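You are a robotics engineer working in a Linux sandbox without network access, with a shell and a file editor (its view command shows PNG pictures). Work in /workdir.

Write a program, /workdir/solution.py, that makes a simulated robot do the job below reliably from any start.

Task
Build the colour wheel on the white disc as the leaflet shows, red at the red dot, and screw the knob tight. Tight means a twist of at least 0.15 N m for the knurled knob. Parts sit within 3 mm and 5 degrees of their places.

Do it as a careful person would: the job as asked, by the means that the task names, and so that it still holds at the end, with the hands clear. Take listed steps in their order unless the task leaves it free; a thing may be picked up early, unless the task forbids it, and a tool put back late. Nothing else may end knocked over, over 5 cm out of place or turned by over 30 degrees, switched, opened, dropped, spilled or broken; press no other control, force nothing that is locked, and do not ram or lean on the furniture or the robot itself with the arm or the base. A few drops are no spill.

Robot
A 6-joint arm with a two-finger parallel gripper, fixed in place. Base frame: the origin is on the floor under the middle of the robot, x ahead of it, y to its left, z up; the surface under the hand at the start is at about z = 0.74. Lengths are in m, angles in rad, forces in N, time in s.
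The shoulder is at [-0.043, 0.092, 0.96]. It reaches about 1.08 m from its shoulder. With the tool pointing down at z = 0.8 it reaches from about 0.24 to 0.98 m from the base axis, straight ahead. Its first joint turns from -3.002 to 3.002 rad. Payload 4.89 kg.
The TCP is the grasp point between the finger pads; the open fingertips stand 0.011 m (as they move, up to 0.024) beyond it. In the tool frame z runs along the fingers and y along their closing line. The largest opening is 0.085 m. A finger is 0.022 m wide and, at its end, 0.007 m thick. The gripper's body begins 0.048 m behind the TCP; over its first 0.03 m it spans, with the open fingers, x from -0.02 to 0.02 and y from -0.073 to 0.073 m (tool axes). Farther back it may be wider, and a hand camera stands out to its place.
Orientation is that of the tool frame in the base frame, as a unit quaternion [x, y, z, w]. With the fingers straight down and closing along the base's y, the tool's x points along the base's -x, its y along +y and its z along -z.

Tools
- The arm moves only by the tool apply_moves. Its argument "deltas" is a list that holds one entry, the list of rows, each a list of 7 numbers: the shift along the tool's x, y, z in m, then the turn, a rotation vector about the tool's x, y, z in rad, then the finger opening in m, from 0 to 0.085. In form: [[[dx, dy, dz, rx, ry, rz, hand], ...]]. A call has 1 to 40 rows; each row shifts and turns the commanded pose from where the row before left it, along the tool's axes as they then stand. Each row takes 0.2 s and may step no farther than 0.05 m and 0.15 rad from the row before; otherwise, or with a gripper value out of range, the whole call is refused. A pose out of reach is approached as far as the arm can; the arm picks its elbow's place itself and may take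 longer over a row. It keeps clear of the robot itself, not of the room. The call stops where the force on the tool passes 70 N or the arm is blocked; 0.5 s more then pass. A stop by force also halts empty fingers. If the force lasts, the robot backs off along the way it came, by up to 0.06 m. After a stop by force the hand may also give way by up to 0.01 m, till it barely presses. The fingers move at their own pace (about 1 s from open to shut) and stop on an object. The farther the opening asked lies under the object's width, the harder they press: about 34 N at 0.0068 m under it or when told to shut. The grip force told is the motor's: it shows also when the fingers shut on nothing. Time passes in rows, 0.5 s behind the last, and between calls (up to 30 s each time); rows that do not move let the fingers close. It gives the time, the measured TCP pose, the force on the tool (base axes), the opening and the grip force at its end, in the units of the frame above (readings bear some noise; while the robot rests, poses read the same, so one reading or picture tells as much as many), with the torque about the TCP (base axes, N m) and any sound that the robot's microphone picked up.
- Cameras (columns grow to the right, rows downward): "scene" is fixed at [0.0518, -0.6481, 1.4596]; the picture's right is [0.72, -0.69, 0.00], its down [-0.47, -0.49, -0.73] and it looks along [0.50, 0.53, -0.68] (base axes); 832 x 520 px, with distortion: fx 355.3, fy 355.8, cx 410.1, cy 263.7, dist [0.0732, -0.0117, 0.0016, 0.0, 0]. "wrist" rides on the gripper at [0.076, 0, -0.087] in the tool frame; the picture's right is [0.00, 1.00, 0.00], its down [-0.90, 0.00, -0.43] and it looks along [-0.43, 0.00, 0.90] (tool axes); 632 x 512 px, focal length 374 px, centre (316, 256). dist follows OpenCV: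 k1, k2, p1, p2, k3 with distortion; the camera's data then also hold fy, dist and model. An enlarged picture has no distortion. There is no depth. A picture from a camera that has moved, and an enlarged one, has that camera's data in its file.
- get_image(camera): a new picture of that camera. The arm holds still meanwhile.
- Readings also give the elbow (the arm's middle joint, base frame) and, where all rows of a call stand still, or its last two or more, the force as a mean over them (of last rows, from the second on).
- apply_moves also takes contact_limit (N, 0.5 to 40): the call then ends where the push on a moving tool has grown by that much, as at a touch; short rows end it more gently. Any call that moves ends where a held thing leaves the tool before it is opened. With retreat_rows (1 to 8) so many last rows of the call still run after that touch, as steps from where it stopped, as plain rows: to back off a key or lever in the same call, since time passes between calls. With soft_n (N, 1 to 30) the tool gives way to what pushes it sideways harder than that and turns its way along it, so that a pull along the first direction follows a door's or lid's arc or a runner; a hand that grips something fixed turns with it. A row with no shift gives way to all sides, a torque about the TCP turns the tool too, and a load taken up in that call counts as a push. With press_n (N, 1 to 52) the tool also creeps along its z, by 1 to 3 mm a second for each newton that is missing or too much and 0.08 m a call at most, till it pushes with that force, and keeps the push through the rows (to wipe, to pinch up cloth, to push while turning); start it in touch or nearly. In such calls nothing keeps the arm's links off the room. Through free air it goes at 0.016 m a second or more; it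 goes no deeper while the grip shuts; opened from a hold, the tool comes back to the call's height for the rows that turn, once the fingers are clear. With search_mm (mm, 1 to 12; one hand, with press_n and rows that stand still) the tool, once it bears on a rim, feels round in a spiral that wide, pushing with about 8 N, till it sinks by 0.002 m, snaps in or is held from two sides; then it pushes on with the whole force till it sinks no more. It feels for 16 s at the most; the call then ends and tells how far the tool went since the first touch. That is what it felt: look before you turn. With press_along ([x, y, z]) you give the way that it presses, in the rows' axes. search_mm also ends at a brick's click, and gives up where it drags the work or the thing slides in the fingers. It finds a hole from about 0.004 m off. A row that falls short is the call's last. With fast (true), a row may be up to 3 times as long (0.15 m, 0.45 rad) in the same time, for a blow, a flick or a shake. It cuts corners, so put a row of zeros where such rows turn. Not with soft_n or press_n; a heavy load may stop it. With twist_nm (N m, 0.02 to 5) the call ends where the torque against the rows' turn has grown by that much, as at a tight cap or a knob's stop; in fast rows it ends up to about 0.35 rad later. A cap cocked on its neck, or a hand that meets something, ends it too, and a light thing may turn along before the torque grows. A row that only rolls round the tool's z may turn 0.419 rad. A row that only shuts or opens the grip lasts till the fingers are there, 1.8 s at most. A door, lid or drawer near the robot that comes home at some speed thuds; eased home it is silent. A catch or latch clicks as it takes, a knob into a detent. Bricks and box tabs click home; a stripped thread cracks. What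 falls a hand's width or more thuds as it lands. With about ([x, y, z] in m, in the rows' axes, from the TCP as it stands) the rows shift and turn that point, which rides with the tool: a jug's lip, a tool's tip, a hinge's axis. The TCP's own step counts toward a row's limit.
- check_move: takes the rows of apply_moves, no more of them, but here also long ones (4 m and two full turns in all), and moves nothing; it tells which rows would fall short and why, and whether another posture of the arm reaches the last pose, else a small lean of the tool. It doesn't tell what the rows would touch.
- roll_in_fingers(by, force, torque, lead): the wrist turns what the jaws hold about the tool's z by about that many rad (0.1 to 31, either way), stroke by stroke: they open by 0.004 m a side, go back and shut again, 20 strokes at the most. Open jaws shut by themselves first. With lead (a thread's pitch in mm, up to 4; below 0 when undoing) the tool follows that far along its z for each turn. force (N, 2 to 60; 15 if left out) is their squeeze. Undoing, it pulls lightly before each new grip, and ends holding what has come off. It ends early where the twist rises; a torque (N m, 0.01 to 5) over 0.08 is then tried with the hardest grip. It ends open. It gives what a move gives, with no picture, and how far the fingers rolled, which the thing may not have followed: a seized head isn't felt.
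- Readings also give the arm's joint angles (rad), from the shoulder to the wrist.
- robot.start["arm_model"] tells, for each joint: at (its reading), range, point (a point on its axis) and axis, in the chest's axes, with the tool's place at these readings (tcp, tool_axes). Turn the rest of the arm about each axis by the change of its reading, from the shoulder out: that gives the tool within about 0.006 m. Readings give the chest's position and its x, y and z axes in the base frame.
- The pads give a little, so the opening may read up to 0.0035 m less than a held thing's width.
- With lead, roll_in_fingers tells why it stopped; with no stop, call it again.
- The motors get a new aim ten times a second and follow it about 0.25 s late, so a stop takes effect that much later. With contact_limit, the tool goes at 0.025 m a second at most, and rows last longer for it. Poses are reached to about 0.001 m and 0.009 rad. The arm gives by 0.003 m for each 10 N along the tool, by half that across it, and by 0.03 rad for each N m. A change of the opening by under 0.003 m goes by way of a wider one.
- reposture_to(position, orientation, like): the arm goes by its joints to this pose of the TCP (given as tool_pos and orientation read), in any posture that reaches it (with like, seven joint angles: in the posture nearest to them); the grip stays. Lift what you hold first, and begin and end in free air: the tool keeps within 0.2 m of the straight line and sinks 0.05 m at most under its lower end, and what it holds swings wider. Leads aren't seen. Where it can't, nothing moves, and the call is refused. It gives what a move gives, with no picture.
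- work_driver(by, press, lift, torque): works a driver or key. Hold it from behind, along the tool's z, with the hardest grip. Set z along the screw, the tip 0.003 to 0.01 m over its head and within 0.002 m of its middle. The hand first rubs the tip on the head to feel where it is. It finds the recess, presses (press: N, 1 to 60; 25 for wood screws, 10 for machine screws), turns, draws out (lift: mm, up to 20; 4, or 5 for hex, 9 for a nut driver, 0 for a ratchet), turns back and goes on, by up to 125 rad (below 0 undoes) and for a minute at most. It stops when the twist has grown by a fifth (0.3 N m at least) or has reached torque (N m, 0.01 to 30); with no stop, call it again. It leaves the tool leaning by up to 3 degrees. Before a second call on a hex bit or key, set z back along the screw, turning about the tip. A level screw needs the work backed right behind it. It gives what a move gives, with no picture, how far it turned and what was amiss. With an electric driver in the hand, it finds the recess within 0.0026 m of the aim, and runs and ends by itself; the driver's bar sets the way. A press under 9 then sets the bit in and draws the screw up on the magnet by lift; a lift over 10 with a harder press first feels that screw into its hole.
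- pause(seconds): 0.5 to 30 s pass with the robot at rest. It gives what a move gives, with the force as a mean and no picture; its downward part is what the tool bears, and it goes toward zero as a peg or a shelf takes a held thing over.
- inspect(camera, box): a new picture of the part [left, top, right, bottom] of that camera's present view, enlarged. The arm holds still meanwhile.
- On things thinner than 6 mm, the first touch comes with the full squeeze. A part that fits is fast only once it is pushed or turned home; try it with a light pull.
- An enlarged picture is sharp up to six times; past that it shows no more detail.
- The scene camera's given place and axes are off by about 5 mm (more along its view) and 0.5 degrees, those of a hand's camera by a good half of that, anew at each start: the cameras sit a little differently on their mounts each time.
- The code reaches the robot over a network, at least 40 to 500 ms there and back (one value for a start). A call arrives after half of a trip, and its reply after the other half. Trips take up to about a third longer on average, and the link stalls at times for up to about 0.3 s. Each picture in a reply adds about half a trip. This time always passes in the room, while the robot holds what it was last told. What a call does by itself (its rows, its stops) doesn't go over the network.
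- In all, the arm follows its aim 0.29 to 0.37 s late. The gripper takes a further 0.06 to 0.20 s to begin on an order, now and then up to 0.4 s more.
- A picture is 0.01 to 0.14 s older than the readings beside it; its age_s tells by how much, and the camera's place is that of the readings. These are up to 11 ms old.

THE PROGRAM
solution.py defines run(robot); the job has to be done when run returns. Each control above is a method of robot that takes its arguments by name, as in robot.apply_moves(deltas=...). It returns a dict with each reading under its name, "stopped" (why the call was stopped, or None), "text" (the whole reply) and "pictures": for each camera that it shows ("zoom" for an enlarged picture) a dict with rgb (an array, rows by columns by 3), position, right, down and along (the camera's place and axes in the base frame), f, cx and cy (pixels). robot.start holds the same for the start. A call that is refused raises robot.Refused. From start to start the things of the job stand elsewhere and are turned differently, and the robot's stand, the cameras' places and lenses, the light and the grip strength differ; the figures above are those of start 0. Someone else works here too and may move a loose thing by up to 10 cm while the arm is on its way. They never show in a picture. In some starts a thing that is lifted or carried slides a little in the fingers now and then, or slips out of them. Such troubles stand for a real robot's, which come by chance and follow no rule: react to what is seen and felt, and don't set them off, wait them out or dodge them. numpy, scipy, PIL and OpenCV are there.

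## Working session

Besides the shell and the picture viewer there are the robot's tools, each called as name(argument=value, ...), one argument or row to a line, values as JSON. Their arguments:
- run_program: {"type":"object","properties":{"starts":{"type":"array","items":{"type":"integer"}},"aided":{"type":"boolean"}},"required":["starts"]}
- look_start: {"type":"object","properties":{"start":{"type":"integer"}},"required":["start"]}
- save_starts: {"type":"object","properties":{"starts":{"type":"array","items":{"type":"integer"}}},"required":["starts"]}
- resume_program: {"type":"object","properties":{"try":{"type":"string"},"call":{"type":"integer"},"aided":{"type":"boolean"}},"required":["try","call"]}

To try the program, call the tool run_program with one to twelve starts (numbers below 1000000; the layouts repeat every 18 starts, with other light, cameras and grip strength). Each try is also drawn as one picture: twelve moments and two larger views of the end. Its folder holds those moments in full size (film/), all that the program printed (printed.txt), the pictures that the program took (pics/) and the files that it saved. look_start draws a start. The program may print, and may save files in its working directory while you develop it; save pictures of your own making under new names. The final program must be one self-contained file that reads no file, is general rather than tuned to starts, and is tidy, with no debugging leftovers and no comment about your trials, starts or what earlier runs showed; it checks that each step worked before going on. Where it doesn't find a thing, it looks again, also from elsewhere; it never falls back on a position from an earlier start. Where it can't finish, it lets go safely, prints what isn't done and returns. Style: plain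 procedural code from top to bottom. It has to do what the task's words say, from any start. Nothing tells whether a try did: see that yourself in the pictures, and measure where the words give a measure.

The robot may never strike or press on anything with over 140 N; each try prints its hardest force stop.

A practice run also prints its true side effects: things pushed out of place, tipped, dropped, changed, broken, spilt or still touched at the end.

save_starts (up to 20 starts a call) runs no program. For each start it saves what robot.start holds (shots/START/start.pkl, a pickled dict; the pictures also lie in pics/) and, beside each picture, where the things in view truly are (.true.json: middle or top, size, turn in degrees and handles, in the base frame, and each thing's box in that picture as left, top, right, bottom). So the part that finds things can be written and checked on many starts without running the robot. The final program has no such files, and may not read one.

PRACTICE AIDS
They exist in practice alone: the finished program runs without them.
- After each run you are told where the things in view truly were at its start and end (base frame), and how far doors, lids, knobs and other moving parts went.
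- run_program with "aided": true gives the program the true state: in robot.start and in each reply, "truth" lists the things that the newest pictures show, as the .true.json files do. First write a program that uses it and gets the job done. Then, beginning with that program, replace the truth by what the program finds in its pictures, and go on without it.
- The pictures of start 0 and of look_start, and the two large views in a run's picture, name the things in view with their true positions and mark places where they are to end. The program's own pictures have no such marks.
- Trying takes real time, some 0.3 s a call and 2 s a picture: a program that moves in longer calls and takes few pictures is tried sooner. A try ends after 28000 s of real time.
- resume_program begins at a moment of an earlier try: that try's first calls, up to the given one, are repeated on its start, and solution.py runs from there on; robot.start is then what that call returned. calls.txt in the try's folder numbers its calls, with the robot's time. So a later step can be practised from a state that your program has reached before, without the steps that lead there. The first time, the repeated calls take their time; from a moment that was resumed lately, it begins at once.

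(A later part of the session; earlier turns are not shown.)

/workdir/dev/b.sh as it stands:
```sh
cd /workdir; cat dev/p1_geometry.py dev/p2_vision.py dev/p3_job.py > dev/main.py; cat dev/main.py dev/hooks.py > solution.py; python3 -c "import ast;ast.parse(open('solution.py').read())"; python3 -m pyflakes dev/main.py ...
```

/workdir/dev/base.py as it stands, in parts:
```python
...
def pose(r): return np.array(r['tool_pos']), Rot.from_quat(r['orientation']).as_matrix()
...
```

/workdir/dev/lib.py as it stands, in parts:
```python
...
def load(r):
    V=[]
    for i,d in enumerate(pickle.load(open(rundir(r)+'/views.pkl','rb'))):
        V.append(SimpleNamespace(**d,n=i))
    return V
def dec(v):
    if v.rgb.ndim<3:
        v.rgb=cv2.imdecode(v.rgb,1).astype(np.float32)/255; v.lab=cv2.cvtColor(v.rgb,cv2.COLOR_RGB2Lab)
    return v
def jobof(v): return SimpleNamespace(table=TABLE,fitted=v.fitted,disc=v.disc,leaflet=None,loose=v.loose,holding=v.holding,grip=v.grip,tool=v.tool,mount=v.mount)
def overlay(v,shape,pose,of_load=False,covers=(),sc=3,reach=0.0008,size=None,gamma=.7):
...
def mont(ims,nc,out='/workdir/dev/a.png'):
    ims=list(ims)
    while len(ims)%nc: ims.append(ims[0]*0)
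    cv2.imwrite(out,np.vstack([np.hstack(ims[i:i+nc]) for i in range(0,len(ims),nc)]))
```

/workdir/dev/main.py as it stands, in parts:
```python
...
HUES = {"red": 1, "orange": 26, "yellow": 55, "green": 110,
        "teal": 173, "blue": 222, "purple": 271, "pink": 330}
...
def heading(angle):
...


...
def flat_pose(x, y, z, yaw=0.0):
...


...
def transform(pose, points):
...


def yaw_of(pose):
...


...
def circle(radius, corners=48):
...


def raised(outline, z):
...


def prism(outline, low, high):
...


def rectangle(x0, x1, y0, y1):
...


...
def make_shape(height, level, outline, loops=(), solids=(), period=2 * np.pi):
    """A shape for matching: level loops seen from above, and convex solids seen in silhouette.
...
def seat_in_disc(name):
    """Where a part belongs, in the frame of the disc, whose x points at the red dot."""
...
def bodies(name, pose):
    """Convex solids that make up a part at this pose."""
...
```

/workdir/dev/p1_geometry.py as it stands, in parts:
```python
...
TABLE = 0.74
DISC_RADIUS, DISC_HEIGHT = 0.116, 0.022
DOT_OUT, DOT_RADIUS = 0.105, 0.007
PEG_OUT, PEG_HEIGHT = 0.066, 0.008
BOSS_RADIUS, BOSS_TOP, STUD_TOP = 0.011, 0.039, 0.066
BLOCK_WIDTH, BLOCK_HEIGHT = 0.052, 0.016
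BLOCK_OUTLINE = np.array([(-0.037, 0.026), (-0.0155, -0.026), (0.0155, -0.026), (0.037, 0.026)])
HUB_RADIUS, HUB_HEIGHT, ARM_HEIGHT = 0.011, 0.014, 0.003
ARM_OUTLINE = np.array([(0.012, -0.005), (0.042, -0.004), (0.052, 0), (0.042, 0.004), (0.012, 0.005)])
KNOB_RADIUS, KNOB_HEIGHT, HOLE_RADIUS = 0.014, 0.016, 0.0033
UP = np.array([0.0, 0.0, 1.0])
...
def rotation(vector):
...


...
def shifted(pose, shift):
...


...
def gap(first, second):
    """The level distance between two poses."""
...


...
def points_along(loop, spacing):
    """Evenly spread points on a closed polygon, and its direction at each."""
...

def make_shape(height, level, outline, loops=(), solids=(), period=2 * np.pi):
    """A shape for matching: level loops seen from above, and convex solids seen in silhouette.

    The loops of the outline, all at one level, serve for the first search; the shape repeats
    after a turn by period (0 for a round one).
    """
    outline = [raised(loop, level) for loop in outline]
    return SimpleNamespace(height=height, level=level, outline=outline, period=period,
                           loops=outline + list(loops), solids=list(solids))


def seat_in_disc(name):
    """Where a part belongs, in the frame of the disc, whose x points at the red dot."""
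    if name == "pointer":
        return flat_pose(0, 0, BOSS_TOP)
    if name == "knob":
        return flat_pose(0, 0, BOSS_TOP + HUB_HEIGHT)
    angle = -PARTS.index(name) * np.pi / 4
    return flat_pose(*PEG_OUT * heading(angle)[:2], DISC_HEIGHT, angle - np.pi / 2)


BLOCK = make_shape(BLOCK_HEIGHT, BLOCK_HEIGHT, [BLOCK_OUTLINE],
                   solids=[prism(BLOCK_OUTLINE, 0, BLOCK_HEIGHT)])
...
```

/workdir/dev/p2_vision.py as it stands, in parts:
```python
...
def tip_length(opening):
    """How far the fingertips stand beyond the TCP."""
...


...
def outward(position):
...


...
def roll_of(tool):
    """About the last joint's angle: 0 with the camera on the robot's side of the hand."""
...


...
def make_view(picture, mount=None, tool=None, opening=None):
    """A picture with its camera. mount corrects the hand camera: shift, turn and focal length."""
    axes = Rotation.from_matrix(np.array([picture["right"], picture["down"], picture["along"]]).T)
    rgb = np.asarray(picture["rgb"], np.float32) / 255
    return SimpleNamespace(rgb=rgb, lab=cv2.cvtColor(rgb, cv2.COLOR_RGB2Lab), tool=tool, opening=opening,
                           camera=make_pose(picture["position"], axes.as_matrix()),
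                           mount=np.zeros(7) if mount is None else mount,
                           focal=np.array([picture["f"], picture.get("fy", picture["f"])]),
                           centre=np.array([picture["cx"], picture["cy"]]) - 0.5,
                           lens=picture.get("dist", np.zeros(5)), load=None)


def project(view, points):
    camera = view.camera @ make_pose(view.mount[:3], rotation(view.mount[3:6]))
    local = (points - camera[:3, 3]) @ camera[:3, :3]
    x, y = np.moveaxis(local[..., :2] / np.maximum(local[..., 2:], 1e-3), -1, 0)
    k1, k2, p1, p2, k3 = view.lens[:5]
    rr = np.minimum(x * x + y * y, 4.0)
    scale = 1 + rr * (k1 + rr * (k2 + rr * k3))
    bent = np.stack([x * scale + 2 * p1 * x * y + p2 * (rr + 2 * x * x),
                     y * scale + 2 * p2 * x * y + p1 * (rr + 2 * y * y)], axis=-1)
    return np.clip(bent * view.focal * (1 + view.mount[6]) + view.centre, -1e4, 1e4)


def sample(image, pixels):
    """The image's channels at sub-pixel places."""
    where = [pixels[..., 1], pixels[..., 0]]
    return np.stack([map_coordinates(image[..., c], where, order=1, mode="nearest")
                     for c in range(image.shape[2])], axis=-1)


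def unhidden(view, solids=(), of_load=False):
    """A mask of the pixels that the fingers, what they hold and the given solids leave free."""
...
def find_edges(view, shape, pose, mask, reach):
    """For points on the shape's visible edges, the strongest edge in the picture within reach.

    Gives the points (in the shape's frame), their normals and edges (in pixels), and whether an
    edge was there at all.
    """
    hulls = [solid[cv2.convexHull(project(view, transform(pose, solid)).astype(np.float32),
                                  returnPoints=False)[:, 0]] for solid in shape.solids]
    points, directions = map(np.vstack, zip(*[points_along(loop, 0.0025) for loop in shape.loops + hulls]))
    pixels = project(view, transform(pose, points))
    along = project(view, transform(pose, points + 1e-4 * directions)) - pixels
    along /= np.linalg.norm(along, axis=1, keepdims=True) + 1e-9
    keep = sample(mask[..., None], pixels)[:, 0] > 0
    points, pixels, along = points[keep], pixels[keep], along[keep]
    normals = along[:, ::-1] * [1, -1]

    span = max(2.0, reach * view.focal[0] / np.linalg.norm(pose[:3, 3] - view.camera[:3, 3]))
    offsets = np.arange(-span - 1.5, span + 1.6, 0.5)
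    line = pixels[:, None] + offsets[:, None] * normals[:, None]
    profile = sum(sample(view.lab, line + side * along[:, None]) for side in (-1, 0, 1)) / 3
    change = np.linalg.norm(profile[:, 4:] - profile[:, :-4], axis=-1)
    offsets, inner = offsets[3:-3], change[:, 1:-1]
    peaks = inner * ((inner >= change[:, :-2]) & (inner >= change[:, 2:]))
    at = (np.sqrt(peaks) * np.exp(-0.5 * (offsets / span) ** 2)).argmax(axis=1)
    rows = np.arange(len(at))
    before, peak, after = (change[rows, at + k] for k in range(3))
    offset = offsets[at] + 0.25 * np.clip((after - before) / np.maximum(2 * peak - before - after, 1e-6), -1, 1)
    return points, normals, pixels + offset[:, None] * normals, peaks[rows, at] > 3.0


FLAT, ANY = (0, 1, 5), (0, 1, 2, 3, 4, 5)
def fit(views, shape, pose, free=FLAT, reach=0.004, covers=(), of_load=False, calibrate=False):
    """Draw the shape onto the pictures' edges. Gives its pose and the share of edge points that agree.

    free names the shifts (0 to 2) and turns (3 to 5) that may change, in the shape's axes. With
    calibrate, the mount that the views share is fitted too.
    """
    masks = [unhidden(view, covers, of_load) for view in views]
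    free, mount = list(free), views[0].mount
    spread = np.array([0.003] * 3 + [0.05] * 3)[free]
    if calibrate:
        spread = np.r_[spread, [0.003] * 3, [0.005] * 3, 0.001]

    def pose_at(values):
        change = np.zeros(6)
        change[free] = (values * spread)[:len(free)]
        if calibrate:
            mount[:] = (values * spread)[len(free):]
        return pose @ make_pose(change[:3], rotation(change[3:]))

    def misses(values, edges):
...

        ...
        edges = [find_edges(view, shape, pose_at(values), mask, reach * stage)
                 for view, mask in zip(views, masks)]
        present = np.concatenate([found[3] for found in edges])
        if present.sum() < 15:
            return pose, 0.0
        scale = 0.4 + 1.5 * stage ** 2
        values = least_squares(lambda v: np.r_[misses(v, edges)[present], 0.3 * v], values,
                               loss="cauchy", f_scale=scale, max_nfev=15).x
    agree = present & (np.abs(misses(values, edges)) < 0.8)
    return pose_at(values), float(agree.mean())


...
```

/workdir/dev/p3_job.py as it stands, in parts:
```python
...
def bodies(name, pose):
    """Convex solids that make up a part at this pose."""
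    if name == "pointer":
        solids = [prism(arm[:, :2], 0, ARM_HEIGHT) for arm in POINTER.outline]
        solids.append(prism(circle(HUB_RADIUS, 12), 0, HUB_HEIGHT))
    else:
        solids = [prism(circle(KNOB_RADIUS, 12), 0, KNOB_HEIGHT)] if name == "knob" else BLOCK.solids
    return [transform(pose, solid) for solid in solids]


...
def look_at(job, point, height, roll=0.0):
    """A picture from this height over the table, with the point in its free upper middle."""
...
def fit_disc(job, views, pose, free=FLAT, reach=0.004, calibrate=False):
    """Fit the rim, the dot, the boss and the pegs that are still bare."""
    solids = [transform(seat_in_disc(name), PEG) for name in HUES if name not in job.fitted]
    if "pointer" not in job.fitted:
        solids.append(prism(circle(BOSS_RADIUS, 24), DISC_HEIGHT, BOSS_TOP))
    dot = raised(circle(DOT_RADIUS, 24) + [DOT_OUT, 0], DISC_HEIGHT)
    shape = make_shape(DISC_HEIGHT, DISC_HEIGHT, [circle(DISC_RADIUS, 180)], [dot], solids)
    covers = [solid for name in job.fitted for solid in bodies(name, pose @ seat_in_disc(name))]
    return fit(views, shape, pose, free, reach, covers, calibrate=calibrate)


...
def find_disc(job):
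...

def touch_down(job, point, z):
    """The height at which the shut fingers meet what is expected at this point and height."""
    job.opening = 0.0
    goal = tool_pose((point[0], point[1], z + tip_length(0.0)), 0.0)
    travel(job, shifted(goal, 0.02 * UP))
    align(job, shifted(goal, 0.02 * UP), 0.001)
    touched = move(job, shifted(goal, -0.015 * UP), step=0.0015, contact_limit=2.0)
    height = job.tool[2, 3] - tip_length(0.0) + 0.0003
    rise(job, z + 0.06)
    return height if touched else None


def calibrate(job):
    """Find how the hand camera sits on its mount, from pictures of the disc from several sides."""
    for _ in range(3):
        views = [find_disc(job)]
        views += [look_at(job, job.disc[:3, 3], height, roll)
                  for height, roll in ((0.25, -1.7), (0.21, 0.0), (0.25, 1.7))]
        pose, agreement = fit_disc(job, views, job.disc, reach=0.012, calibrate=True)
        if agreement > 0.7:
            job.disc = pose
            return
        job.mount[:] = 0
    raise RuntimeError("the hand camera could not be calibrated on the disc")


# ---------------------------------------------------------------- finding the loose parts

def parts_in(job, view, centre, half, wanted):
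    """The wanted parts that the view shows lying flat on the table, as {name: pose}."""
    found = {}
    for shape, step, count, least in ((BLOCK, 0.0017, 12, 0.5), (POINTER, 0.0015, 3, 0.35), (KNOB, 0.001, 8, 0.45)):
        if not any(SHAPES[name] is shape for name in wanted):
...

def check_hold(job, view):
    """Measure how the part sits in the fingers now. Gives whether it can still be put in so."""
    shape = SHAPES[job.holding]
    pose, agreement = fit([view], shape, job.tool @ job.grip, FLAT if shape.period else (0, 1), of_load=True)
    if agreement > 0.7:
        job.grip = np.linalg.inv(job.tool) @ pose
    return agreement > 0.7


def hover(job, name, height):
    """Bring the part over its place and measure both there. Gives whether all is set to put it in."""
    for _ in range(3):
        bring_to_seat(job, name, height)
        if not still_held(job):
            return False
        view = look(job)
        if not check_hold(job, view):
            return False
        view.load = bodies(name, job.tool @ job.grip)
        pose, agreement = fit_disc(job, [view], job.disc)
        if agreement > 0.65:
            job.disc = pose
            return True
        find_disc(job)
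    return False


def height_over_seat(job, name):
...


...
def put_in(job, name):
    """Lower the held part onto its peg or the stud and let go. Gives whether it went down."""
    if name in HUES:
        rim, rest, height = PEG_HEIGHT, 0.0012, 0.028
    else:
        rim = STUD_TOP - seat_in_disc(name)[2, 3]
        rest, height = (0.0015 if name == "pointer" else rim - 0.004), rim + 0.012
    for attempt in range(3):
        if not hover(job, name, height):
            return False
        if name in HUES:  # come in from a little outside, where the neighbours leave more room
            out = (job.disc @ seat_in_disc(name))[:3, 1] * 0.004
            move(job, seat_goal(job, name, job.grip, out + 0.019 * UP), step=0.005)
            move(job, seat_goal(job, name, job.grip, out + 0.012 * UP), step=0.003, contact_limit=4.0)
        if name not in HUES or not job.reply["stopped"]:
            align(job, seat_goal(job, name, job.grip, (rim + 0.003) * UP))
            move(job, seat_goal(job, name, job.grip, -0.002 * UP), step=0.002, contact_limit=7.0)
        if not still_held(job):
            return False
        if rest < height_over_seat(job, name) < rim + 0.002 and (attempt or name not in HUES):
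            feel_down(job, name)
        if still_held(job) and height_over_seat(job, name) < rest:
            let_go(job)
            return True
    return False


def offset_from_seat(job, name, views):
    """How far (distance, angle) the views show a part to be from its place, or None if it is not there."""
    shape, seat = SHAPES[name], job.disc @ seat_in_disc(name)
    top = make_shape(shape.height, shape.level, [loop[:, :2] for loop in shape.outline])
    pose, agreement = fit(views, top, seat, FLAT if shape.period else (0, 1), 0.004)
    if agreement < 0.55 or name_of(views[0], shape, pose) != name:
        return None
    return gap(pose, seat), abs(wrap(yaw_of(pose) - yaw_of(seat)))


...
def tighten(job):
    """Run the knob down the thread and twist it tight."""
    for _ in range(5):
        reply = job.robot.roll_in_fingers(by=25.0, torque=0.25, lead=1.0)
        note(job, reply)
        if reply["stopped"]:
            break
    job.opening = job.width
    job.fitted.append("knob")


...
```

```bash
cd /workdir; cat > dev/t3.py <<'E'
exec(open('dev/lib.py').read())
V=load(11)
ids=[0,1,2,3,9,10,11,12,13,14,16,19,22,23,24,26,29,36,37,39,42,43,45,46,48,49,51,52,54,55,57]
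VV=[dec(V[i]) for i in ids]
names='R dotr dotout pegx pegy pegh pegch pegout bossr bosstop disch'.split()
g0=np.array([.116,.008,.105,.012,.007,.008,.002,.066,.011,.039,.022])
def shape(g,fitted):
    R,dr,do,px,py,ph,pc,po,br,bt,dh=g
    peg=np.vstack([prism(rectangle(-px,px,-py,py),0,ph-pc),raised(rectangle(-px+pc,px-pc,-py+pc,py-pc),ph)])
    sol=[transform(flat_pose(*po*heading(-k*np.pi/4)[:2],dh,-k*np.pi/4-np.pi/2),peg) for k,n in enumerate(HUES) if n not in fitted]
    sol.append(prism(circle(br,24),dh,bt))
    return make_shape(dh,dh,[circle(R,180)],[raised(circle(dr,24)+[do,0],dh)],sol)
# edge point as convex combination of vertices
def allv(sh): return np.vstack(sh.loops+sh.solids)
P0=V[4].disc; mount=V[4].mount.copy()
def collect(v,g,P,reach):
    sh=shape(g,v.fitted)
    covers=[s for n in v.fitted for s in bodies(n,P@seat_in_disc(n))]
    pts,n,t,ok=find_edges(v,sh,P,unhidden(v,covers),reach)
    A=allv(sh)
    # segments
    segs=[];o=0
    for l in sh.loops:
        segs+=[(o+i,o+(i+1)%len(l)) for i in range(len(l))]; o+=len(l)
    for s in sh.solids:
        h=cv2.convexHull(project(v,transform(P,s)).astype(np.float32),returnPoints=False)[:,0]
        segs+=[(o+h[i],o+h[(i+1)%len(h)]) for i in range(len(h))]; o+=len(s)
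    segs=np.array(segs); a=A[segs[:,0]]; d=A[segs[:,1]]-a
    pts,n,t=pts[ok],n[ok],t[ok]
    u=np.clip(((pts[:,None]-a)*d).sum(-1)/(d*d).sum(-1),0,1); dist=np.linalg.norm(a+u[...,None]*d-pts[:,None],axis=-1); j=dist.argmin(1)
    return segs[j],u[np.arange(len(j)),j],n,t
def unpack(x,perview):
    return g0+x[:11]*1e-3, P0@flat_pose(x[11]*1e-3,x[12]*1e-3,0,x[13]*1e-2), x[14:21]*1e-3, x[21:24]*1e-3
def res(x,E,fixf):
    g,P,m,wr=unpack(x,0); out=[]
    if fixf: m[6]=0
    cache={}
    for v,(sg,u,n,t) in zip(VV,E):
        v.mount=m; k=len(v.fitted)
        if k not in cache: cache[k]=transform(P,allv(shape(g,v.fitted)))
        A=cache[k]; p=A[sg[:,0]]*(1-u[:,None])+A[sg[:,1]]*u[:,None]
        out.append(((project(v,p)-t)*n).sum(1))
    return out
for fixf in (1,0):
    x=np.zeros(24); x[14:21]=mount*1e3
    for reach in (.002,.001):
        g,P,m,_=unpack(x,0)
        for v in VV: v.mount=m
        E=[collect(v,g,P,reach) for v in VV]
        x=least_squares(lambda x:np.r_[np.concatenate(res(x,E,fixf)),.3*x[:11],.01*x[11:]],x,loss='cauchy',f_scale=.7,max_nfev=12).x
    g,P,m,_=unpack(x,0); m[6]*=1-fixf
    print(dict(zip(names,np.round(g*1e3,2).tolist())),P[:2,3],np.degrees(yaw_of(P)),np.round(m*1e3,2))
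    R=res(x,E,fixf); print(' '.join('%d:%.2f'%(v.n,np.median(abs(r))) for v,r in zip(VV,R)))
    s=''
    for v in VV:
        v.mount=m; covers=[s_ for n in v.fitted for s_ in bodies(n,P@seat_in_disc(n))]
        q,ag=fit([v],shape(g,v.fitted),P,FLAT,.002,covers)
        s+='%d(r%d): %.1f %.1f %.1f a%.2f | '%(v.n,np.degrees(roll_of(v.tool)),*(q[:2,3]-P[:2,3])*1e3,np.degrees(yaw_of(q)-yaw_of(P)),ag)
    print(s)
E
python3 dev/t3.py
```

```text
{'R': 115.55, 'dotr': 7.87, 'dotout': 103.96, 'pegx': 11.87, 'pegy': 6.84, 'pegh': 9.48, 'pegch': 3.1, 'pegout': 66.02, 'bossr': 10.69, 'bosstop': 40.97, 'disch': 23.26} [0.69962363 0.37481692] -135.0137347628507 [-2.11 -0.88 -0.09 -1.09 -4.97  0.54  0.  ]
0:0.18 1:0.25 2:0.31 3:0.48 9:0.25 10:0.16 11:0.40 12:0.18 13:0.27 14:0.16 16:0.30 19:0.45 22:0.26 23:0.36 24:0.18 26:0.45 29:0.47 36:0.27 37:0.31 39:0.28 42:0.34 43:0.16 45:0.33 46:0.21 48:0.51 49:0.18 51:0.30 52:0.13 54:0.16 55:0.19 57:0.45
0(r0): -0.0 -0.2 -0.1 a0.99 | 1(r-97): -0.2 0.0 -0.1 a0.97 | 2(r0): 0.0 0.2 -0.1 a0.99 | 3(r97): 0.1 -0.4 -0.1 a0.97 | 9(r62): 0.0 0.1 -0.0 a0.92 | 10(r0): -0.1 -0.1 -0.1 a0.98 | 11(r63): 0.0 0.2 -0.1 a0.90 | 12(r0): 0.0 -0.1 -0.0 a0.99 | 13(r63): -0.1 0.0 -0.0 a0.96 | 14(r0): 0.1 -0.0 -0.0 a0.99 | 16(r111): -0.0 0.1 -0.1 a0.92 | 19(r-68): 0.1 0.2 -0.1 a0.98 | 22(r-68): -0.1 0.0 -0.1 a0.97 | 23(r-68): -0.0 -0.2 -0.0 a0.99 | 24(r0): -0.0 -0.1 0.0 a0.99 | 26(r159): 0.0 0.2 -0.0 a0.87 | 29(r-20): 0.0 -0.3 0.2 a0.97 | 36(r-20): 0.0 -0.0 0.2 a0.97 | 37(r0): -0.1 0.2 0.0 a0.99 | 39(r24): -0.2 0.1 0.1 a0.92 | 42(r24): -0.2 0.2 0.1 a0.87 | 43(r0): -0.1 -0.1 0.1 a0.99 | 45(r66): -0.1 0.1 0.0 a0.90 | 46(r0): -0.1 0.0 0.1 a0.99 | 48(r-71): 0.2 0.0 0.1 a0.91 | 49(r0): -0.0 0.0 0.1 a0.98 | 51(r-30): 0.1 0.0 0.1 a0.94 | 52(r0): 0.0 -0.0 0.1 a0.98 | 54(r14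): 0.1 -0.0 0.1 a0.97 | 55(r0): -0.0 0.2 0.1 a0.98 | 57(r34): -0.1 -0.2 0.1 a0.98 | 
{'R': 115.59, 'dotr': 7.87, 'dotout': 104.01, 'pegx': 11.89, 'pegy': 6.86, 'pegh': 9.49, 'pegch': 3.26, 'pegout': 66.07, 'bossr': 10.72, 'bosstop': 41.01, 'disch': 23.5} [0.69963798 0.37481706] -135.01797618430606 [-2.1  -0.95  0.21 -1.63 -5.03  0.44 -3.08]
0:0.21 1:0.27 2:0.33 3:0.48 9:0.26 10:0.20 11:0.40 12:0.25 13:0.25 14:0.16 16:0.26 19:0.54 22:0.23 23:0.34 24:0.17 26:0.42 29:0.51 36:0.29 37:0.29 39:0.24 42:0.26 43:0.17 45:0.30 46:0.18 48:0.38 49:0.13 51:0.31 52:0.11 54:0.17 55:0.20 57:0.41
0(r0): -0.1 -0.2 -0.1 a0.99 | 1(r-97): -0.2 0.0 -0.1 a0.97 | 2(r0): 0.0 0.2 -0.0 a0.97 | 3(r97): 0.1 -0.4 -0.0 a0.97 | 9(r62): 0.1 0.1 -0.0 a0.98 | 10(r0): -0.2 -0.1 -0.0 a0.98 | 11(r63): 0.1 0.2 -0.0 a0.93 | 12(r0): -0.1 -0.2 -0.0 a0.98 | 13(r63): -0.1 0.1 -0.0 a0.98 | 14(r0): 0.1 -0.0 -0.0 a0.99 | 16(r111): -0.0 0.1 -0.1 a0.93 | 19(r-68): 0.1 0.3 -0.1 a0.99 | 22(r-68): -0.0 0.0 -0.1 a0.96 | 23(r-68): -0.0 -0.2 -0.0 a0.99 | 24(r0): -0.0 -0.1 0.0 a0.99 | 26(r159): 0.1 0.2 -0.0 a0.87 | 29(r-20): 0.1 -0.2 0.1 a0.98 | 36(r-20): 0.1 -0.0 0.1 a0.96 | 37(r0): -0.1 0.2 0.0 a0.99 | 39(r24): -0.1 0.0 0.1 a0.96 | 42(r24): -0.2 0.2 0.1 a0.93 | 43(r0): -0.1 -0.2 0.1 a0.98 | 45(r66): -0.1 0.1 0.0 a0.91 | 46(r0): -0.1 0.0 0.1 a0.99 | 48(r-71): 0.1 0.0 0.1 a0.92 | 49(r0): -0.0 -0.0 0.1 a0.98 | 51(r-30): 0.1 0.1 0.1 a0.93 | 52(r0): 0.0 -0.0 0.1 a0.98 | 54(r14): 0.1 0.0 0.1 a0.96 | 55(r0): -0.0 0.2 0.1 a0.98 | 57(r34): -0.1 -0.2 0.0 a0.98 | 
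```

```bash
cd /workdir; python3 - <<'E'
s=open('dev/p1_geometry.py').read()
s=s.replace('DISC_RADIUS, DISC_HEIGHT = 0.116, 0.022','DISC_RADIUS, DISC_HEIGHT = 0.1156, 0.022')
s=s.replace('DOT_OUT, DOT_RADIUS = 0.105, 0.007','DOT_OUT, DOT_RADIUS = 0.104, 0.0079')
s=s.replace('PEG_OUT, PEG_HEIGHT = 0.066, 0.008','PEG_OUT, PEG_HEIGHT = 0.066, 0.0095')
s=s.replace('BOSS_RADIUS, BOSS_TOP, STUD_TOP = 0.011, 0.039, 0.066','BOSS_RADIUS, BOSS_TOP, STUD_TOP = 0.0107, 0.0394, 0.066')
a=s.index('def make_shape'); b=s.index('def seat_in_disc')
s=s[:a]+'''def make_shape(height, level, outline, loops, solids=(), period=2 * np.pi):
    """A shape for matching, which repeats after a turn by period (0 for a round one).

    The first search uses the polygons of the outline, all at one level. The close fit uses the
    loops, which are edges in plain view, and the silhouette of the convex solids.
    """
    return SimpleNamespace(height=height, level=level, outline=[raised(polygon, level) for polygon in outline],
                           loops=list(loops), solids=list(solids), period=period)


'''+s[b:]
a=s.index('BLOCK = make_shape')
s=s[:a]+'''ARMS = [ARM_OUTLINE @ rotation(k * 2 * np.pi / 3 * UP)[:2, :2] for k in range(3)]
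BLOCK = make_shape(BLOCK_HEIGHT, BLOCK_HEIGHT, [BLOCK_OUTLINE], [raised(BLOCK_OUTLINE, BLOCK_HEIGHT)],
                   [prism(BLOCK_OUTLINE, 0, BLOCK_HEIGHT)])
POINTER = make_shape(HUB_HEIGHT, ARM_HEIGHT, ARMS, [raised(circle(HOLE_RADIUS, 12), HUB_HEIGHT)],
                     [prism(circle(HUB_RADIUS, 24), 0, HUB_HEIGHT)] + [prism(arm, 0, ARM_HEIGHT) for arm in ARMS],
                     period=2 * np.pi / 3)
KNOB_TOP = [circle(KNOB_RADIUS - 0.0008, 32), circle(HOLE_RADIUS, 16)]
KNOB = make_shape(KNOB_HEIGHT, KNOB_HEIGHT, KNOB_TOP, [raised(loop, KNOB_HEIGHT) for loop in KNOB_TOP],
                  [prism(circle(KNOB_RADIUS, 24), 0, KNOB_HEIGHT)], period=0)
DISC = make_shape(DISC_HEIGHT, DISC_HEIGHT, [circle(DISC_RADIUS, 180)],
                  [raised(circle(DISC_RADIUS, 180), DISC_HEIGHT),
                   raised(circle(DOT_RADIUS, 24) + [DOT_OUT, 0], DISC_HEIGHT)], period=0)
PEG = np.vstack([prism(rectangle(-0.0119, 0.0119, -0.0069, 0.0069), 0, PEG_HEIGHT - 0.003),
                 raised(rectangle(-0.0089, 0.0089, -0.0039, 0.0039), PEG_HEIGHT)])
BOSS = prism(circle(BOSS_RADIUS, 24), DISC_HEIGHT, BOSS_TOP)
SHAPES = {**dict.fromkeys(HUES, BLOCK), "pointer": POINTER, "knob": KNOB}
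'''
open('dev/p1_geometry.py','w').write(s)

s=open('dev/p2_vision.py').read()
s=s.replace('mount corrects the hand camera: shift, turn and focal length.','mount corrects the hand camera: a shift and a turn.')
s=s.replace('np.zeros(7) if mount','np.zeros(6) if mount').replace('rotation(view.mount[3:6])','rotation(view.mount[3:])').replace(' * (1 + view.mount[6])','')
s=s.replace('[0.003] * 3, [0.005] * 3, 0.001]','[0.003] * 3, [0.005] * 3]')
a=s.index('    hulls = [solid['); b=s.index('    normals = along')
s=s[:a]+'''    hulls, inside = [], np.zeros_like(mask)
    for solid in shape.solids:
        pixels = project(view, transform(pose, solid)).astype(np.float32)
        order = cv2.convexHull(pixels, returnPoints=False)[:, 0]
        hulls.append(solid[order])
        cv2.fillConvexPoly(inside, pixels[order].round().astype(np.int32), 1)
    rim = mask > cv2.erode(inside, np.ones((5, 5), np.uint8))
    points, directions = [], []
    for loop, seen in [(loop, mask > 0) for loop in shape.loops] + [(hull, rim) for hull in hulls]:
        on_loop, direction = points_along(loop, 0.0025)
        column, row = np.clip(project(view, transform(pose, on_loop)).round(), 0, np.flip(mask.shape) - 1).astype(int).T
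        points.append(on_loop[seen[row, column]])
        directions.append(direction[seen[row, column]])
    points, directions = np.vstack(points), np.vstack(directions)
    pixels = project(view, transform(pose, points))
    along = project(view, transform(pose, points + 1e-4 * directions)) - pixels
    along /= np.linalg.norm(along, axis=1, keepdims=True) + 1e-9
'''+s[b:]
s=s.replace('''    agree = present & (np.abs(misses(values, edges)) < 0.8)
    return pose_at(values), float(agree.mean())''','''    allowed = max(0.8, pixels_for(views[-1], pose, 0.0005))
    return pose_at(values), float((present & (np.abs(misses(values, edges)) < allowed)).mean())''')
s=s.replace('span = max(2.0, reach * view.focal[0] / np.linalg.norm(pose[:3, 3] - view.camera[:3, 3]))','span = max(2.0, pixels_for(view, pose, reach))')
s=s.replace('''def sample(image, pixels):''','''def pixels_for(view, pose, length):
    return length * view.focal[0] / np.linalg.norm(pose[:3, 3] - view.camera[:3, 3])


def sample(image, pixels):''')
open('dev/p2_vision.py','w').write(s)

s=open('dev/p3_job.py').read()
a=s.index('    if "pointer" not in job.fitted:\n        solids.append(prism'); b=s.index('    covers = [solid for name in job.fitted')
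s=s[:a]+'''    shape = make_shape(DISC_HEIGHT, DISC_HEIGHT, [], DISC.loops, solids + [BOSS] * ("pointer" not in job.fitted))
'''+s[b:]
a=s.index('    if name == "pointer":\n        solids = [prism(arm'); b=s.index('    return [transform(pose, solid) for solid in solids]')
s=s[:a]+'    return [transform(pose, solid) for solid in SHAPES[name].solids]'+s[b+len('    return [transform(pose, solid) for solid in solids]'):]
s=s.replace('mount=np.zeros(7)','mount=np.zeros(6)')
open('dev/p3_job.py','w').write(s)
E
sh dev/b.sh
cat >> dev/lib.py <<'E'
def allv(sh): return np.vstack(sh.loops+sh.solids)
def collect(v,sh,P,reach,covers=(),of_load=False):
    pts,n,t,ok=find_edges(v,sh,P,unhidden(v,covers,of_load),reach)
    A=allv(sh); segs=[];o=0
    for l in sh.loops:
        segs+=[(o+i,o+(i+1)%len(l)) for i in range(len(l))]; o+=len(l)
    for s in sh.solids:
        h=cv2.convexHull(project(v,transform(P,s)).astype(np.float32),returnPoints=False)[:,0]
        segs+=[(o+h[i],o+h[(i+1)%len(h)]) for i in range(len(h))]; o+=len(s)
    segs=np.array(segs); a=A[segs[:,0]]; d=A[segs[:,1]]-a
    pts,n,t=pts[ok],n[ok],t[ok]
    u=np.clip(((pts[:,None]-a)*d).sum(-1)/(d*d).sum(-1),0,1); dist=np.linalg.norm(a+u[...,None]*d-pts[:,None],axis=-1); j=dist.argmin(1)
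    return segs[j],u[np.arange(len(j)),j],n,t
def fit_model(mk,g0,items,reach=.0015):
    # items: (view,pose,of_load)
    ng=len(g0); x=np.zeros(ng+3*len(items))
    def po(x,i): return items[i][1]@flat_pose(x[ng+3*i]*1e-3,x[ng+3*i+1]*1e-3,0,x[ng+3*i+2]*1e-2)
    for r in (reach,reach*.6,reach*.6):
        sh=mk(g0+x[:ng]*1e-3)
        E=[collect(v,sh,po(x,i),r,(),ol) for i,(v,p,ol) in enumerate(items)]
        def res(x):
            A0=allv(mk(g0+x[:ng]*1e-3)); out=[]
            for i,(sg,u,n,t) in enumerate(E):
                A=transform(po(x,i),A0); p=A[sg[:,0]]*(1-u[:,None])+A[sg[:,1]]*u[:,None]
                out.append(((project(items[i][0],p)-t)*n).sum(1))
            return np.r_[np.concatenate(out),.2*x]
        x=least_squares(res,x,loss='cauchy',f_scale=.7,max_nfev=12).x
    return g0+x[:ng]*1e-3,[po(x,i) for i in range(len(items))],np.median(abs(res(x)))
E
cat > dev/t4.py <<'E'
exec(open('dev/lib.py').read())
V=load(11); m=np.zeros(6)
for v in V: dec(v); v.mount=m
job=jobof(V[4])
p,ag=fit_disc(job,V[:4],job.disc,FLAT,.012,True); print(p[:3,3],np.degrees(yaw_of(p)),ag,m*1e3)
s=''
for i in [9,11,13,16,19,22,23,26,29,36,39,42,45,48,51,54,57]:
    q,ag=fit_disc(jobof(V[i]),[V[i]],p); s+='%d: %.1f %.1f %.1f a%.2f | '%(i,*(q[:2,3]-p[:2,3])*1e3,np.degrees(yaw_of(q)-yaw_of(p)),ag)
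print(s)
def near(v):
    return min(v.loose.items(),key=lambda kv:gap(kv[1],v.tool))
low=[v for v in V if not v.holding and v.tool[2,3]<.83]
def mkb(g):
    o=np.array([(-g[0],g[2]),(-g[1],-g[2]),(g[1],-g[2]),(g[0],g[2])]); return make_shape(0,0,[],[raised(o,g[3])],[prism(o,g[4],g[3])])
it=[(v,fit([v],BLOCK,near(v)[1])[0],False) for v in low if near(v)[0] in HUES]
print(fit_model(mkb,np.array([.037,.0155,.026,.016,0]),it)[::2])
it=[(v,v.tool@v.grip,True) for v in V if v.holding in HUES and v.tool[2,3]<.83]
print(fit_model(mkb,np.array([.037,.0155,.026,.016,0]),it)[::2])
def mkp(g):
    o=np.array([(0.009,-g[0]),(g[1],-g[2]),(g[3],0),(g[1],g[2]),(0.009,g[0])]); arms=[o@rotation(k*2*np.pi/3*UP)[:2,:2] for k in range(3)]
    return make_shape(0,0,[],[raised(circle(g[4],12),g[5])],[prism(circle(g[6],24),g[9],g[5])]+[prism(a,g[7],g[8]) for a in arms])
g0=np.array([.005,.042,.004,.052,.0033,.014,.011,0,.003,0]); np.set_printoptions(suppress=True,precision=5)
it=[(v,fit([v],POINTER,near(v)[1])[0],False) for v in low if near(v)[0]=='pointer']
g,P,e=fit_model(mkp,g0,it); print(g,e); ims=[overlay(it[k][0],mkp(g),P[k],size=(950,700)) for k in (0,1)]
it=[(v,v.tool@v.grip,True) for v in V if v.holding=='pointer']
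g,P,e=fit_model(mkp,g0,it); print(g,e); ims+=[overlay(it[k][0],mkp(g),P[k],True,size=(950,700)) for k in (0,1)]
mont(ims,2)
E
python3 dev/t4.py
```

```text
[0.69957178 0.37468322 0.74      ] -134.69960492979902 0.9750183688464364 [-2.81491936 -1.55802022  0.7177938  -1.24712496 -1.88313821 -5.5183032 ]
9: -0.5 0.6 0.0 a0.87 | 11: -0.5 0.7 0.0 a0.85 | 13: -0.7 0.6 0.0 a0.92 | 16: -0.1 0.9 -0.0 a0.92 | 19: 0.3 0.6 -0.0 a0.90 | 22: 0.2 0.4 -0.0 a0.99 | 23: 0.2 0.1 0.0 a0.99 | 26: 0.5 1.0 0.1 a0.82 | 29: 0.4 -0.1 0.2 a0.94 | 36: 0.4 0.2 0.2 a0.92 | 39: 0.2 0.1 0.2 a0.85 | 42: 0.1 0.2 0.1 a0.83 | 45: 0.1 -0.1 -0.0 a0.84 | 48: 0.4 -0.5 0.1 a0.97 | 51: -0.2 -0.4 0.2 a0.95 | 54: -0.5 -0.1 0.1 a0.98 | 57: -0.4 -0.2 0.2 a0.99 | 
(array([0.03744432, 0.01577235, 0.02614587, 0.01535836, 0.00025347]), np.float64(0.12226012379346038))
(array([0.03734372, 0.01588837, 0.02595273, 0.01551819, 0.00040963]), np.float64(0.24660555372224238))
[0.00492 0.0403  0.0039  0.05191 0.00333 0.0138  0.01105 0.00003 0.00247
 0.00008] 0.07962875099505506
[0.00479 0.03989 0.0038  0.05173 0.00345 0.01424 0.01093 0.00048 0.003
 0.00007] 0.10571035151818642
```

```bash
cd /workdir; for r in 006 007; do echo == $r; cut -c1-420 runs/${r}_start16/printed.txt | tail -42; done; ls runs/007_start16
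```

```text
== 006
go [0.5202 0.2309 0.7866] err [ 0.5  0.5 -0.6] rot [ 0.7 -1.9  4.2] None t 62.2 F [0.8, -0.2, -0.1] w 0.0361 0.1
fine [0.  0.7 1. ]
go [0.5207 0.2307 0.7697] err [-0.4 -0.4 -1.3] rot [ 0.7 -1.9  4.2] None t 63.5 F [-0.7, 0.2, 0.1] w 0.0361 0.0
go [0.521  0.231  0.7707] err [-0.6 -0.9 -1.3] rot [ 0.7 -1.9  4.2] None t 64.6 F [0.5, 0.4, -0.3] w 0.0361 0.1
go [0.5213 0.2315 0.771 ] err [-0.4 -0.5 -0.7] rot [ 0.7 -1.9  4.2] None t 65.7 F [-0.7, 0.5, -0.2] w 0.0361 0.1
fine [0.2 0.3 0.6]
go [0.5213 0.2315 0.771 ] err [-0.4 -0.6 -0.6] rot [ 0.7 -1.9  4.2] None t 67.6 F [-0.4, 0.3, -0.3] w 0.0219 43.9
grip [2.000e-04 2.000e-04 7.704e-01]
go [0.5207 0.2307 0.86  ] err [ 1.2 -2.7 -2.7] rot [ 0.7 -1.9  4.2] None t 68.9 F [-1.2, -0.3, 0.2] w 0.0219 44.0
go [0.7432 0.2995 0.86  ] err [-0.2  0.8 -2.4] rot [ 0.5 -2.8  2.8] None t 71.7 F [-0.3, 0.5, 0.2] w 0.0219 43.7
go [0.7432 0.2995 0.838 ] err [ 0.  -0.6 -1.1] rot [ 1.7 -1.1  1.6] None t 72.9 F [-0.5, 0.4, -1.2] w 0.0219 44.3
go [0.7432 0.3    0.8389] err [-0.6 -0.1 -0.9] rot [ 1.7 -1.1  1.6] None t 74.0 F [0.5, -0.3, 0.1] w 0.0219 43.6
go [0.7437 0.2997 0.8389] err [-0.1 -0.6 -0.3] rot [ 1.7 -1.1  1.6] None t 75.1 F [-0.2, -0.1, -0.3] w 0.0219 44.1
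go [0.7434 0.3    0.8384] err [ 0.2  0.6 -0.9] rot [ 1.7 -1.1  1.6] None t 76.2 F [0.7, 0.2, -0.7] w 0.0219 43.9
fine [ 0.4  1.1 -0.5]
    tool_pos: [0.7413, 0.2994, 0.8095] | ft_force: [0.1, 1.0, 1.1] | mean force: [-0.59, 0.03, 4.77] | ft_torque: [-0.02, -0.03, 0.01] | width: 0.0219 | grasp_force: 43.6 | joints allow a turn about the tool's z of: [4.712, -1.222] | the tool went since the first touch: [-0.0026, -0.0012, -0.027] | stopped in row 5: it sank and bears again, or is held from two sides; the commanded pose is now the measured one ['stopp
go [0.7413 0.2994 0.8095] err [0. 0. 0.] rot [0. 0. 0.] None t 83.7 F [0.6, 0.1, -0.2] w 0.0356 0.1
go [0.7432 0.2995 0.86  ] err [-0.5 -0.1 -0.6] rot [0.  0.  1.6] None t 84.8 F [0.4, 0.4, 1.2] w 0.0356 0.1
go [0.656  0.1088 0.86  ] err [ 0.6 -0.1 -0.9] rot [ 4.4 -0.9 -1.6] None t 87.9 F [-0.6, 0.1, 0.8] w 0.0417 0.1
go [0.656  0.1088 0.785 ] err [-0.8 -1.1  2.4] rot [ 2.4 -1.4  2.2] None t 89.2 F [-1.0, -0.2, -0.3] w 0.0417 0.1
go [0.6566 0.1097 0.7831] err [-0.  -0.4  1.7] rot [ 2.4 -1.4  2.2] None t 90.3 F [0.0, 0.3, -0.6] w 0.0417 0.0
go [0.6562 0.1093 0.7832] err [-0.9 -0.2  0.3] rot [ 2.4 -1.4  2.2] None t 91.4 F [-0.2, -0.8, 0.2] w 0.0417 0.0
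go [0.6567 0.109  0.7844] err [-0.9 -0.6  0.2] rot [ 2.4 -1.4  2.2] None t 92.5 F [-0.9, 0.2, -0.2] w 0.0417 0.0
fine [-0.2 -0.4 -0.4]
go [0.656  0.1088 0.7665] err [ 0.  -0.5  0.5] rot [ 2.4 -1.4  2.2] None t 93.7 F [-1.6, 0.0, 0.7] w 0.0417 0.0
go [0.656  0.1092 0.7661] err [ 0.  -0.9  1. ] rot [ 2.4 -1.4  2.2] None t 94.8 F [-0.1, 0.3, -0.2] w 0.0417 0.0
go [0.656  0.1096 0.7656] err [ 0.  -1.3  0.4] rot [ 2.4 -1.4  2.2] None t 95.9 F [-0.4, -0.8, 0.4] w 0.0417 0.0
go [0.656 0.11  0.766] err [ 0.1 -0.2  0.1] rot [ 2.4 -1.4  2.2] None t 97.0 F [-0.2, -0.5, 0.0] w 0.0417 0.1
fine [ 0.1  1.  -0.4]
go [0.656 0.11  0.766] err [ 0.  -0.3  0.2] rot [ 2.4 -1.4  2.2] None t 99.1 F [0.2, -0.1, 0.3] w 0.0272 44.2
grip [0.     0.0009 0.7662]
go [0.656  0.1088 0.87  ] err [ 1.1 -0.2  1. ] rot [ 4.4 -0.9  2.2] None t 100.6 F [-1.0, 0.4, 0.5] w 0.0272 44.1
go [0.7432 0.2995 0.87  ] err [-1.1  1.6 -0.1] rot [ 2.4 -1.4  2.2] None t 102.5 F [-0.1, 0.1, -0.8] w 0.0272 44.2
go [0.7432 0.2995 0.835 ] err [ 0.3 -0.3  0.8] rot [ 2.4 -1.4  2.2] None t 103.6 F [-1.0, 0.8, -0.5] w 0.0272 44.0
fine [ 0.3 -0.3  0.8]
    tool_pos: [0.7429, 0.2985, 0.8247] | ft_force: [0.3, 0.7, 0.4] | mean force: [-2.31, 0.03, 5.41] | ft_torque: [0.0, 0.0, -0.03] | width: 0.0272 | grasp_force: 43.6 | joints allow a turn about the tool's z of: [3.316, -2.618] | the tool went since the first touch: [-0.0005, -0.0006, -0.006] | stopped in row 5: it sank and bears again, or is held from two sides; the commanded pose is now the measured one ['stopped'
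    tool_pos: [0.7414, 0.2979, 0.8225] | ft_force: [-0.3, -0.9, -0.1] | mean force: [-0.1, 0.1, -0.02] | ft_torque: [-0.06, -0.01, -0.02] | width: 0.0414 | grasp_force: 0.1 | fingers rolled: 18.675 | strokes: 7 ['stopped', 'text', 'mean force', 'width', 'grasp_force', 'fingers rolled', 'strokes']
    tool_pos: [0.7416, 0.2986, 0.8203] | ft_force: [-0.2, 0.8, 0.1] | mean force: [0.11, 0.17, -0.17] | ft_torque: [-0.01, 0.0, 0.03] | width: 0.0414 | grasp_force: 0.1 | fingers rolled: 15.708 | strokes: 6 ['stopped', 'text', 'mean force', 'width', 'grasp_force', 'fingers rolled', 'strokes']
    tool_pos: [0.7417, 0.2983, 0.8205] | ft_force: [-0.1, 0.0, -0.2] | mean force: [0.05, 0.17, -0.12] | ft_torque: [-0.02, -0.01, 0.01] | width: 0.0413 | grasp_force: 0.0 | fingers rolled: 3.526 | strokes: 4 | stopped: the twist at the wrist rose to the torque asked for ['stopped', 'text', 'mean force', 'width', 'grasp_force', 'fingers rolled', 'strokes']
    tool_pos: [0.7417, 0.2984, 0.8206] | ft_force: [0.0, -0.4, -0.2] | mean force: [0.0, 0.01, -0.24] | ft_torque: [0.0, 0.0, 0.03] | width: 0.0413 | grasp_force: 0.0 | fingers rolled: 0.0 | strokes: 2 | stopped: the twist at the wrist rose to the torque asked for ['stopped', 'text', 'mean force', 'width', 'grasp_force', 'fingers rolled', 'strokes']
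    tool_pos: [0.7419, 0.2984, 0.8207] | ft_force: [0.5, -0.5, 0.2] | mean force: [0.05, 0.27, -0.02] | ft_torque: [0.01, 0.01, -0.01] | width: 0.0413 | grasp_force: 0.2 | fingers rolled: 0.0 | strokes: 2 | stopped: the twist at the wrist rose to the torque asked for ['stopped', 'text', 'mean force', 'width', 'grasp_force', 'fingers rolled', 'strokes']
go [0.7432 0.2995 0.88  ] err [-0.2  2.9 -1. ] rot [0. 0. 0.] None t 300.8 F [0.4, 0.5, 0.0] w 0.0499 0.1
== 007
go [ 0.55 -0.05  1.12] err [1.6 2.3 1.8] rot [-2.5 -1.3 -1.1] None t 3.5 F [0.1, 0.6, 0.7] w 0.0854 0.0
go [ 0.55 -0.05  1.12] err [ 0.   0.5 -0.1] rot [ 3.6 -2.7 -2.9] None t 7.8 F [0.0, -0.1, 0.0] w 0.0854 0.0
go [ 0.55 -0.05  1.12] err [ 0.   0.5 -0.1] rot [ 3.6 -2.7 -2.9] None t 10.3 F [0.1, -0.1, -0.2] w 0.0525 0.0
go [ 0.55 -0.05  1.12] err [ 0.   0.5 -0.1] rot [ 3.6 -2.7 -2.9] None t 13.2 F [0.5, -0.4, -0.3] w 0.0 35.6
calls.txt
film
film.png
log.pkl
pics
printed.txt
solution.py
```

```bash
cd /workdir; python3 - <<'E'
s=open('dev/p1_geometry.py').read()
s=s.replace('BLOCK_WIDTH, BLOCK_HEIGHT = 0.052, 0.016','BLOCK_WIDTH, BLOCK_HEIGHT, BEVEL = 0.052, 0.016, 0.0004')
s=s.replace('[(-0.037, 0.026), (-0.0155, -0.026), (0.0155, -0.026), (0.037, 0.026)]','[(-0.0374, 0.026), (-0.0158, -0.026), (0.0158, -0.026), (0.0374, 0.026)]')
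s=s.replace('0.011, 0.014, 0.003\n','0.011, 0.014, 0.0025\n')
s=s.replace('[(0.012, -0.005), (0.042, -0.004), (0.052, 0), (0.042, 0.004), (0.012, 0.005)]','[(0.009, -0.0049), (0.04, -0.0039), (0.0518, 0), (0.04, 0.0039), (0.009, 0.0049)]')
s=s.replace('''[raised(BLOCK_OUTLINE, BLOCK_HEIGHT)],
                   [prism(BLOCK_OUTLINE, 0, BLOCK_HEIGHT)])''','''[raised(BLOCK_OUTLINE, BLOCK_HEIGHT - BEVEL)],
                   [prism(BLOCK_OUTLINE, BEVEL, BLOCK_HEIGHT - BEVEL)])''')
open('dev/p1_geometry.py','w').write(s)

s=open('dev/p3_job.py').read()
a=s.index('def calibrate(job)'); b=s.index('# ---------------------------------------------------------------- finding the loose')
s=s[:a]+'''def calibrate(job):
    """Feel how high the disc is; then find how the hand camera sits on its mount, from all round."""
    for _ in range(3):
        views = [find_disc(job)]
        ahead = outward(job.disc[:3, 3])
        top = touch_down(job, job.disc[:3, 3] - 0.095 * ahead, job.table + DISC_HEIGHT, np.pi / 2)
        if top is None:
            continue
        job.table = job.disc[2, 3] = top - DISC_HEIGHT
        for side, height, roll in ((0.06, 0.21, 1.7), (0.08, 0.23, 0.0), (-0.08, 0.23, 0.0), (-0.06, 0.21, -1.7)):
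            views.append(look_at(job, job.disc[:3, 3] + side * np.cross(UP, ahead), height, roll))
        pose, agreement = fit_disc(job, views, job.disc, reach=0.012, calibrate=True)
        if agreement > 0.85:
            job.disc = pose
            return
        job.mount[:] = 0
    raise RuntimeError("the hand camera could not be calibrated on the disc")


'''+s[b:]
s=s.replace('def touch_down(job, point, z):','def touch_down(job, point, z, roll):').replace('z + tip_length(0.0)), 0.0)','z + tip_length(0.0)), roll)')
a=s.index('def check_hold(job, view)'); b=s.index('def hover(job')
s=s[:a]+'''def check_hold(job, view):
    """Measure how the part sits in the fingers now. Gives whether that could be made out."""
    shape, expected = SHAPES[job.holding], job.tool @ job.grip
    flat = fit([view], shape, expected, FLAT if shape.period else (0, 1), of_load=True)
    slid = max((fit([view], shape, shifted(expected, -drop * UP), ANY, 0.006, of_load=True)
                for drop in (0.0, 0.003, 0.006)), key=lambda found: found[1])
    pose, agreement = slid if slid[1] > flat[1] + 0.08 else flat
    if agreement > 0.7:
        job.grip = np.linalg.inv(job.tool) @ pose
    return agreement > 0.7


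'''+s[b:]
s=s.replace('if rest < height_over_seat(job, name) < rim + 0.002 and (attempt or name not in HUES):','if rest < height_over_seat(job, name) < rim + 0.002:')
s=s.replace('''    top = make_shape(shape.height, shape.level, [loop[:, :2] for loop in shape.outline])
''','''    top = make_shape(shape.height, shape.level, [], shape.loops, shape.solids * (name == "pointer"))
''')
s=s.replace('out + 0.012 * UP','out + 0.013 * UP')
s=s.replace('''        if reply["stopped"]:
            break
    job.opening''','''        print(reply["text"].replace("\\n"," | "))
        if reply["stopped"]:
            break
    job.opening''')
open('dev/p3_job.py','w').write(s)
E
sh dev/b.sh
```

```text
(no output)
```

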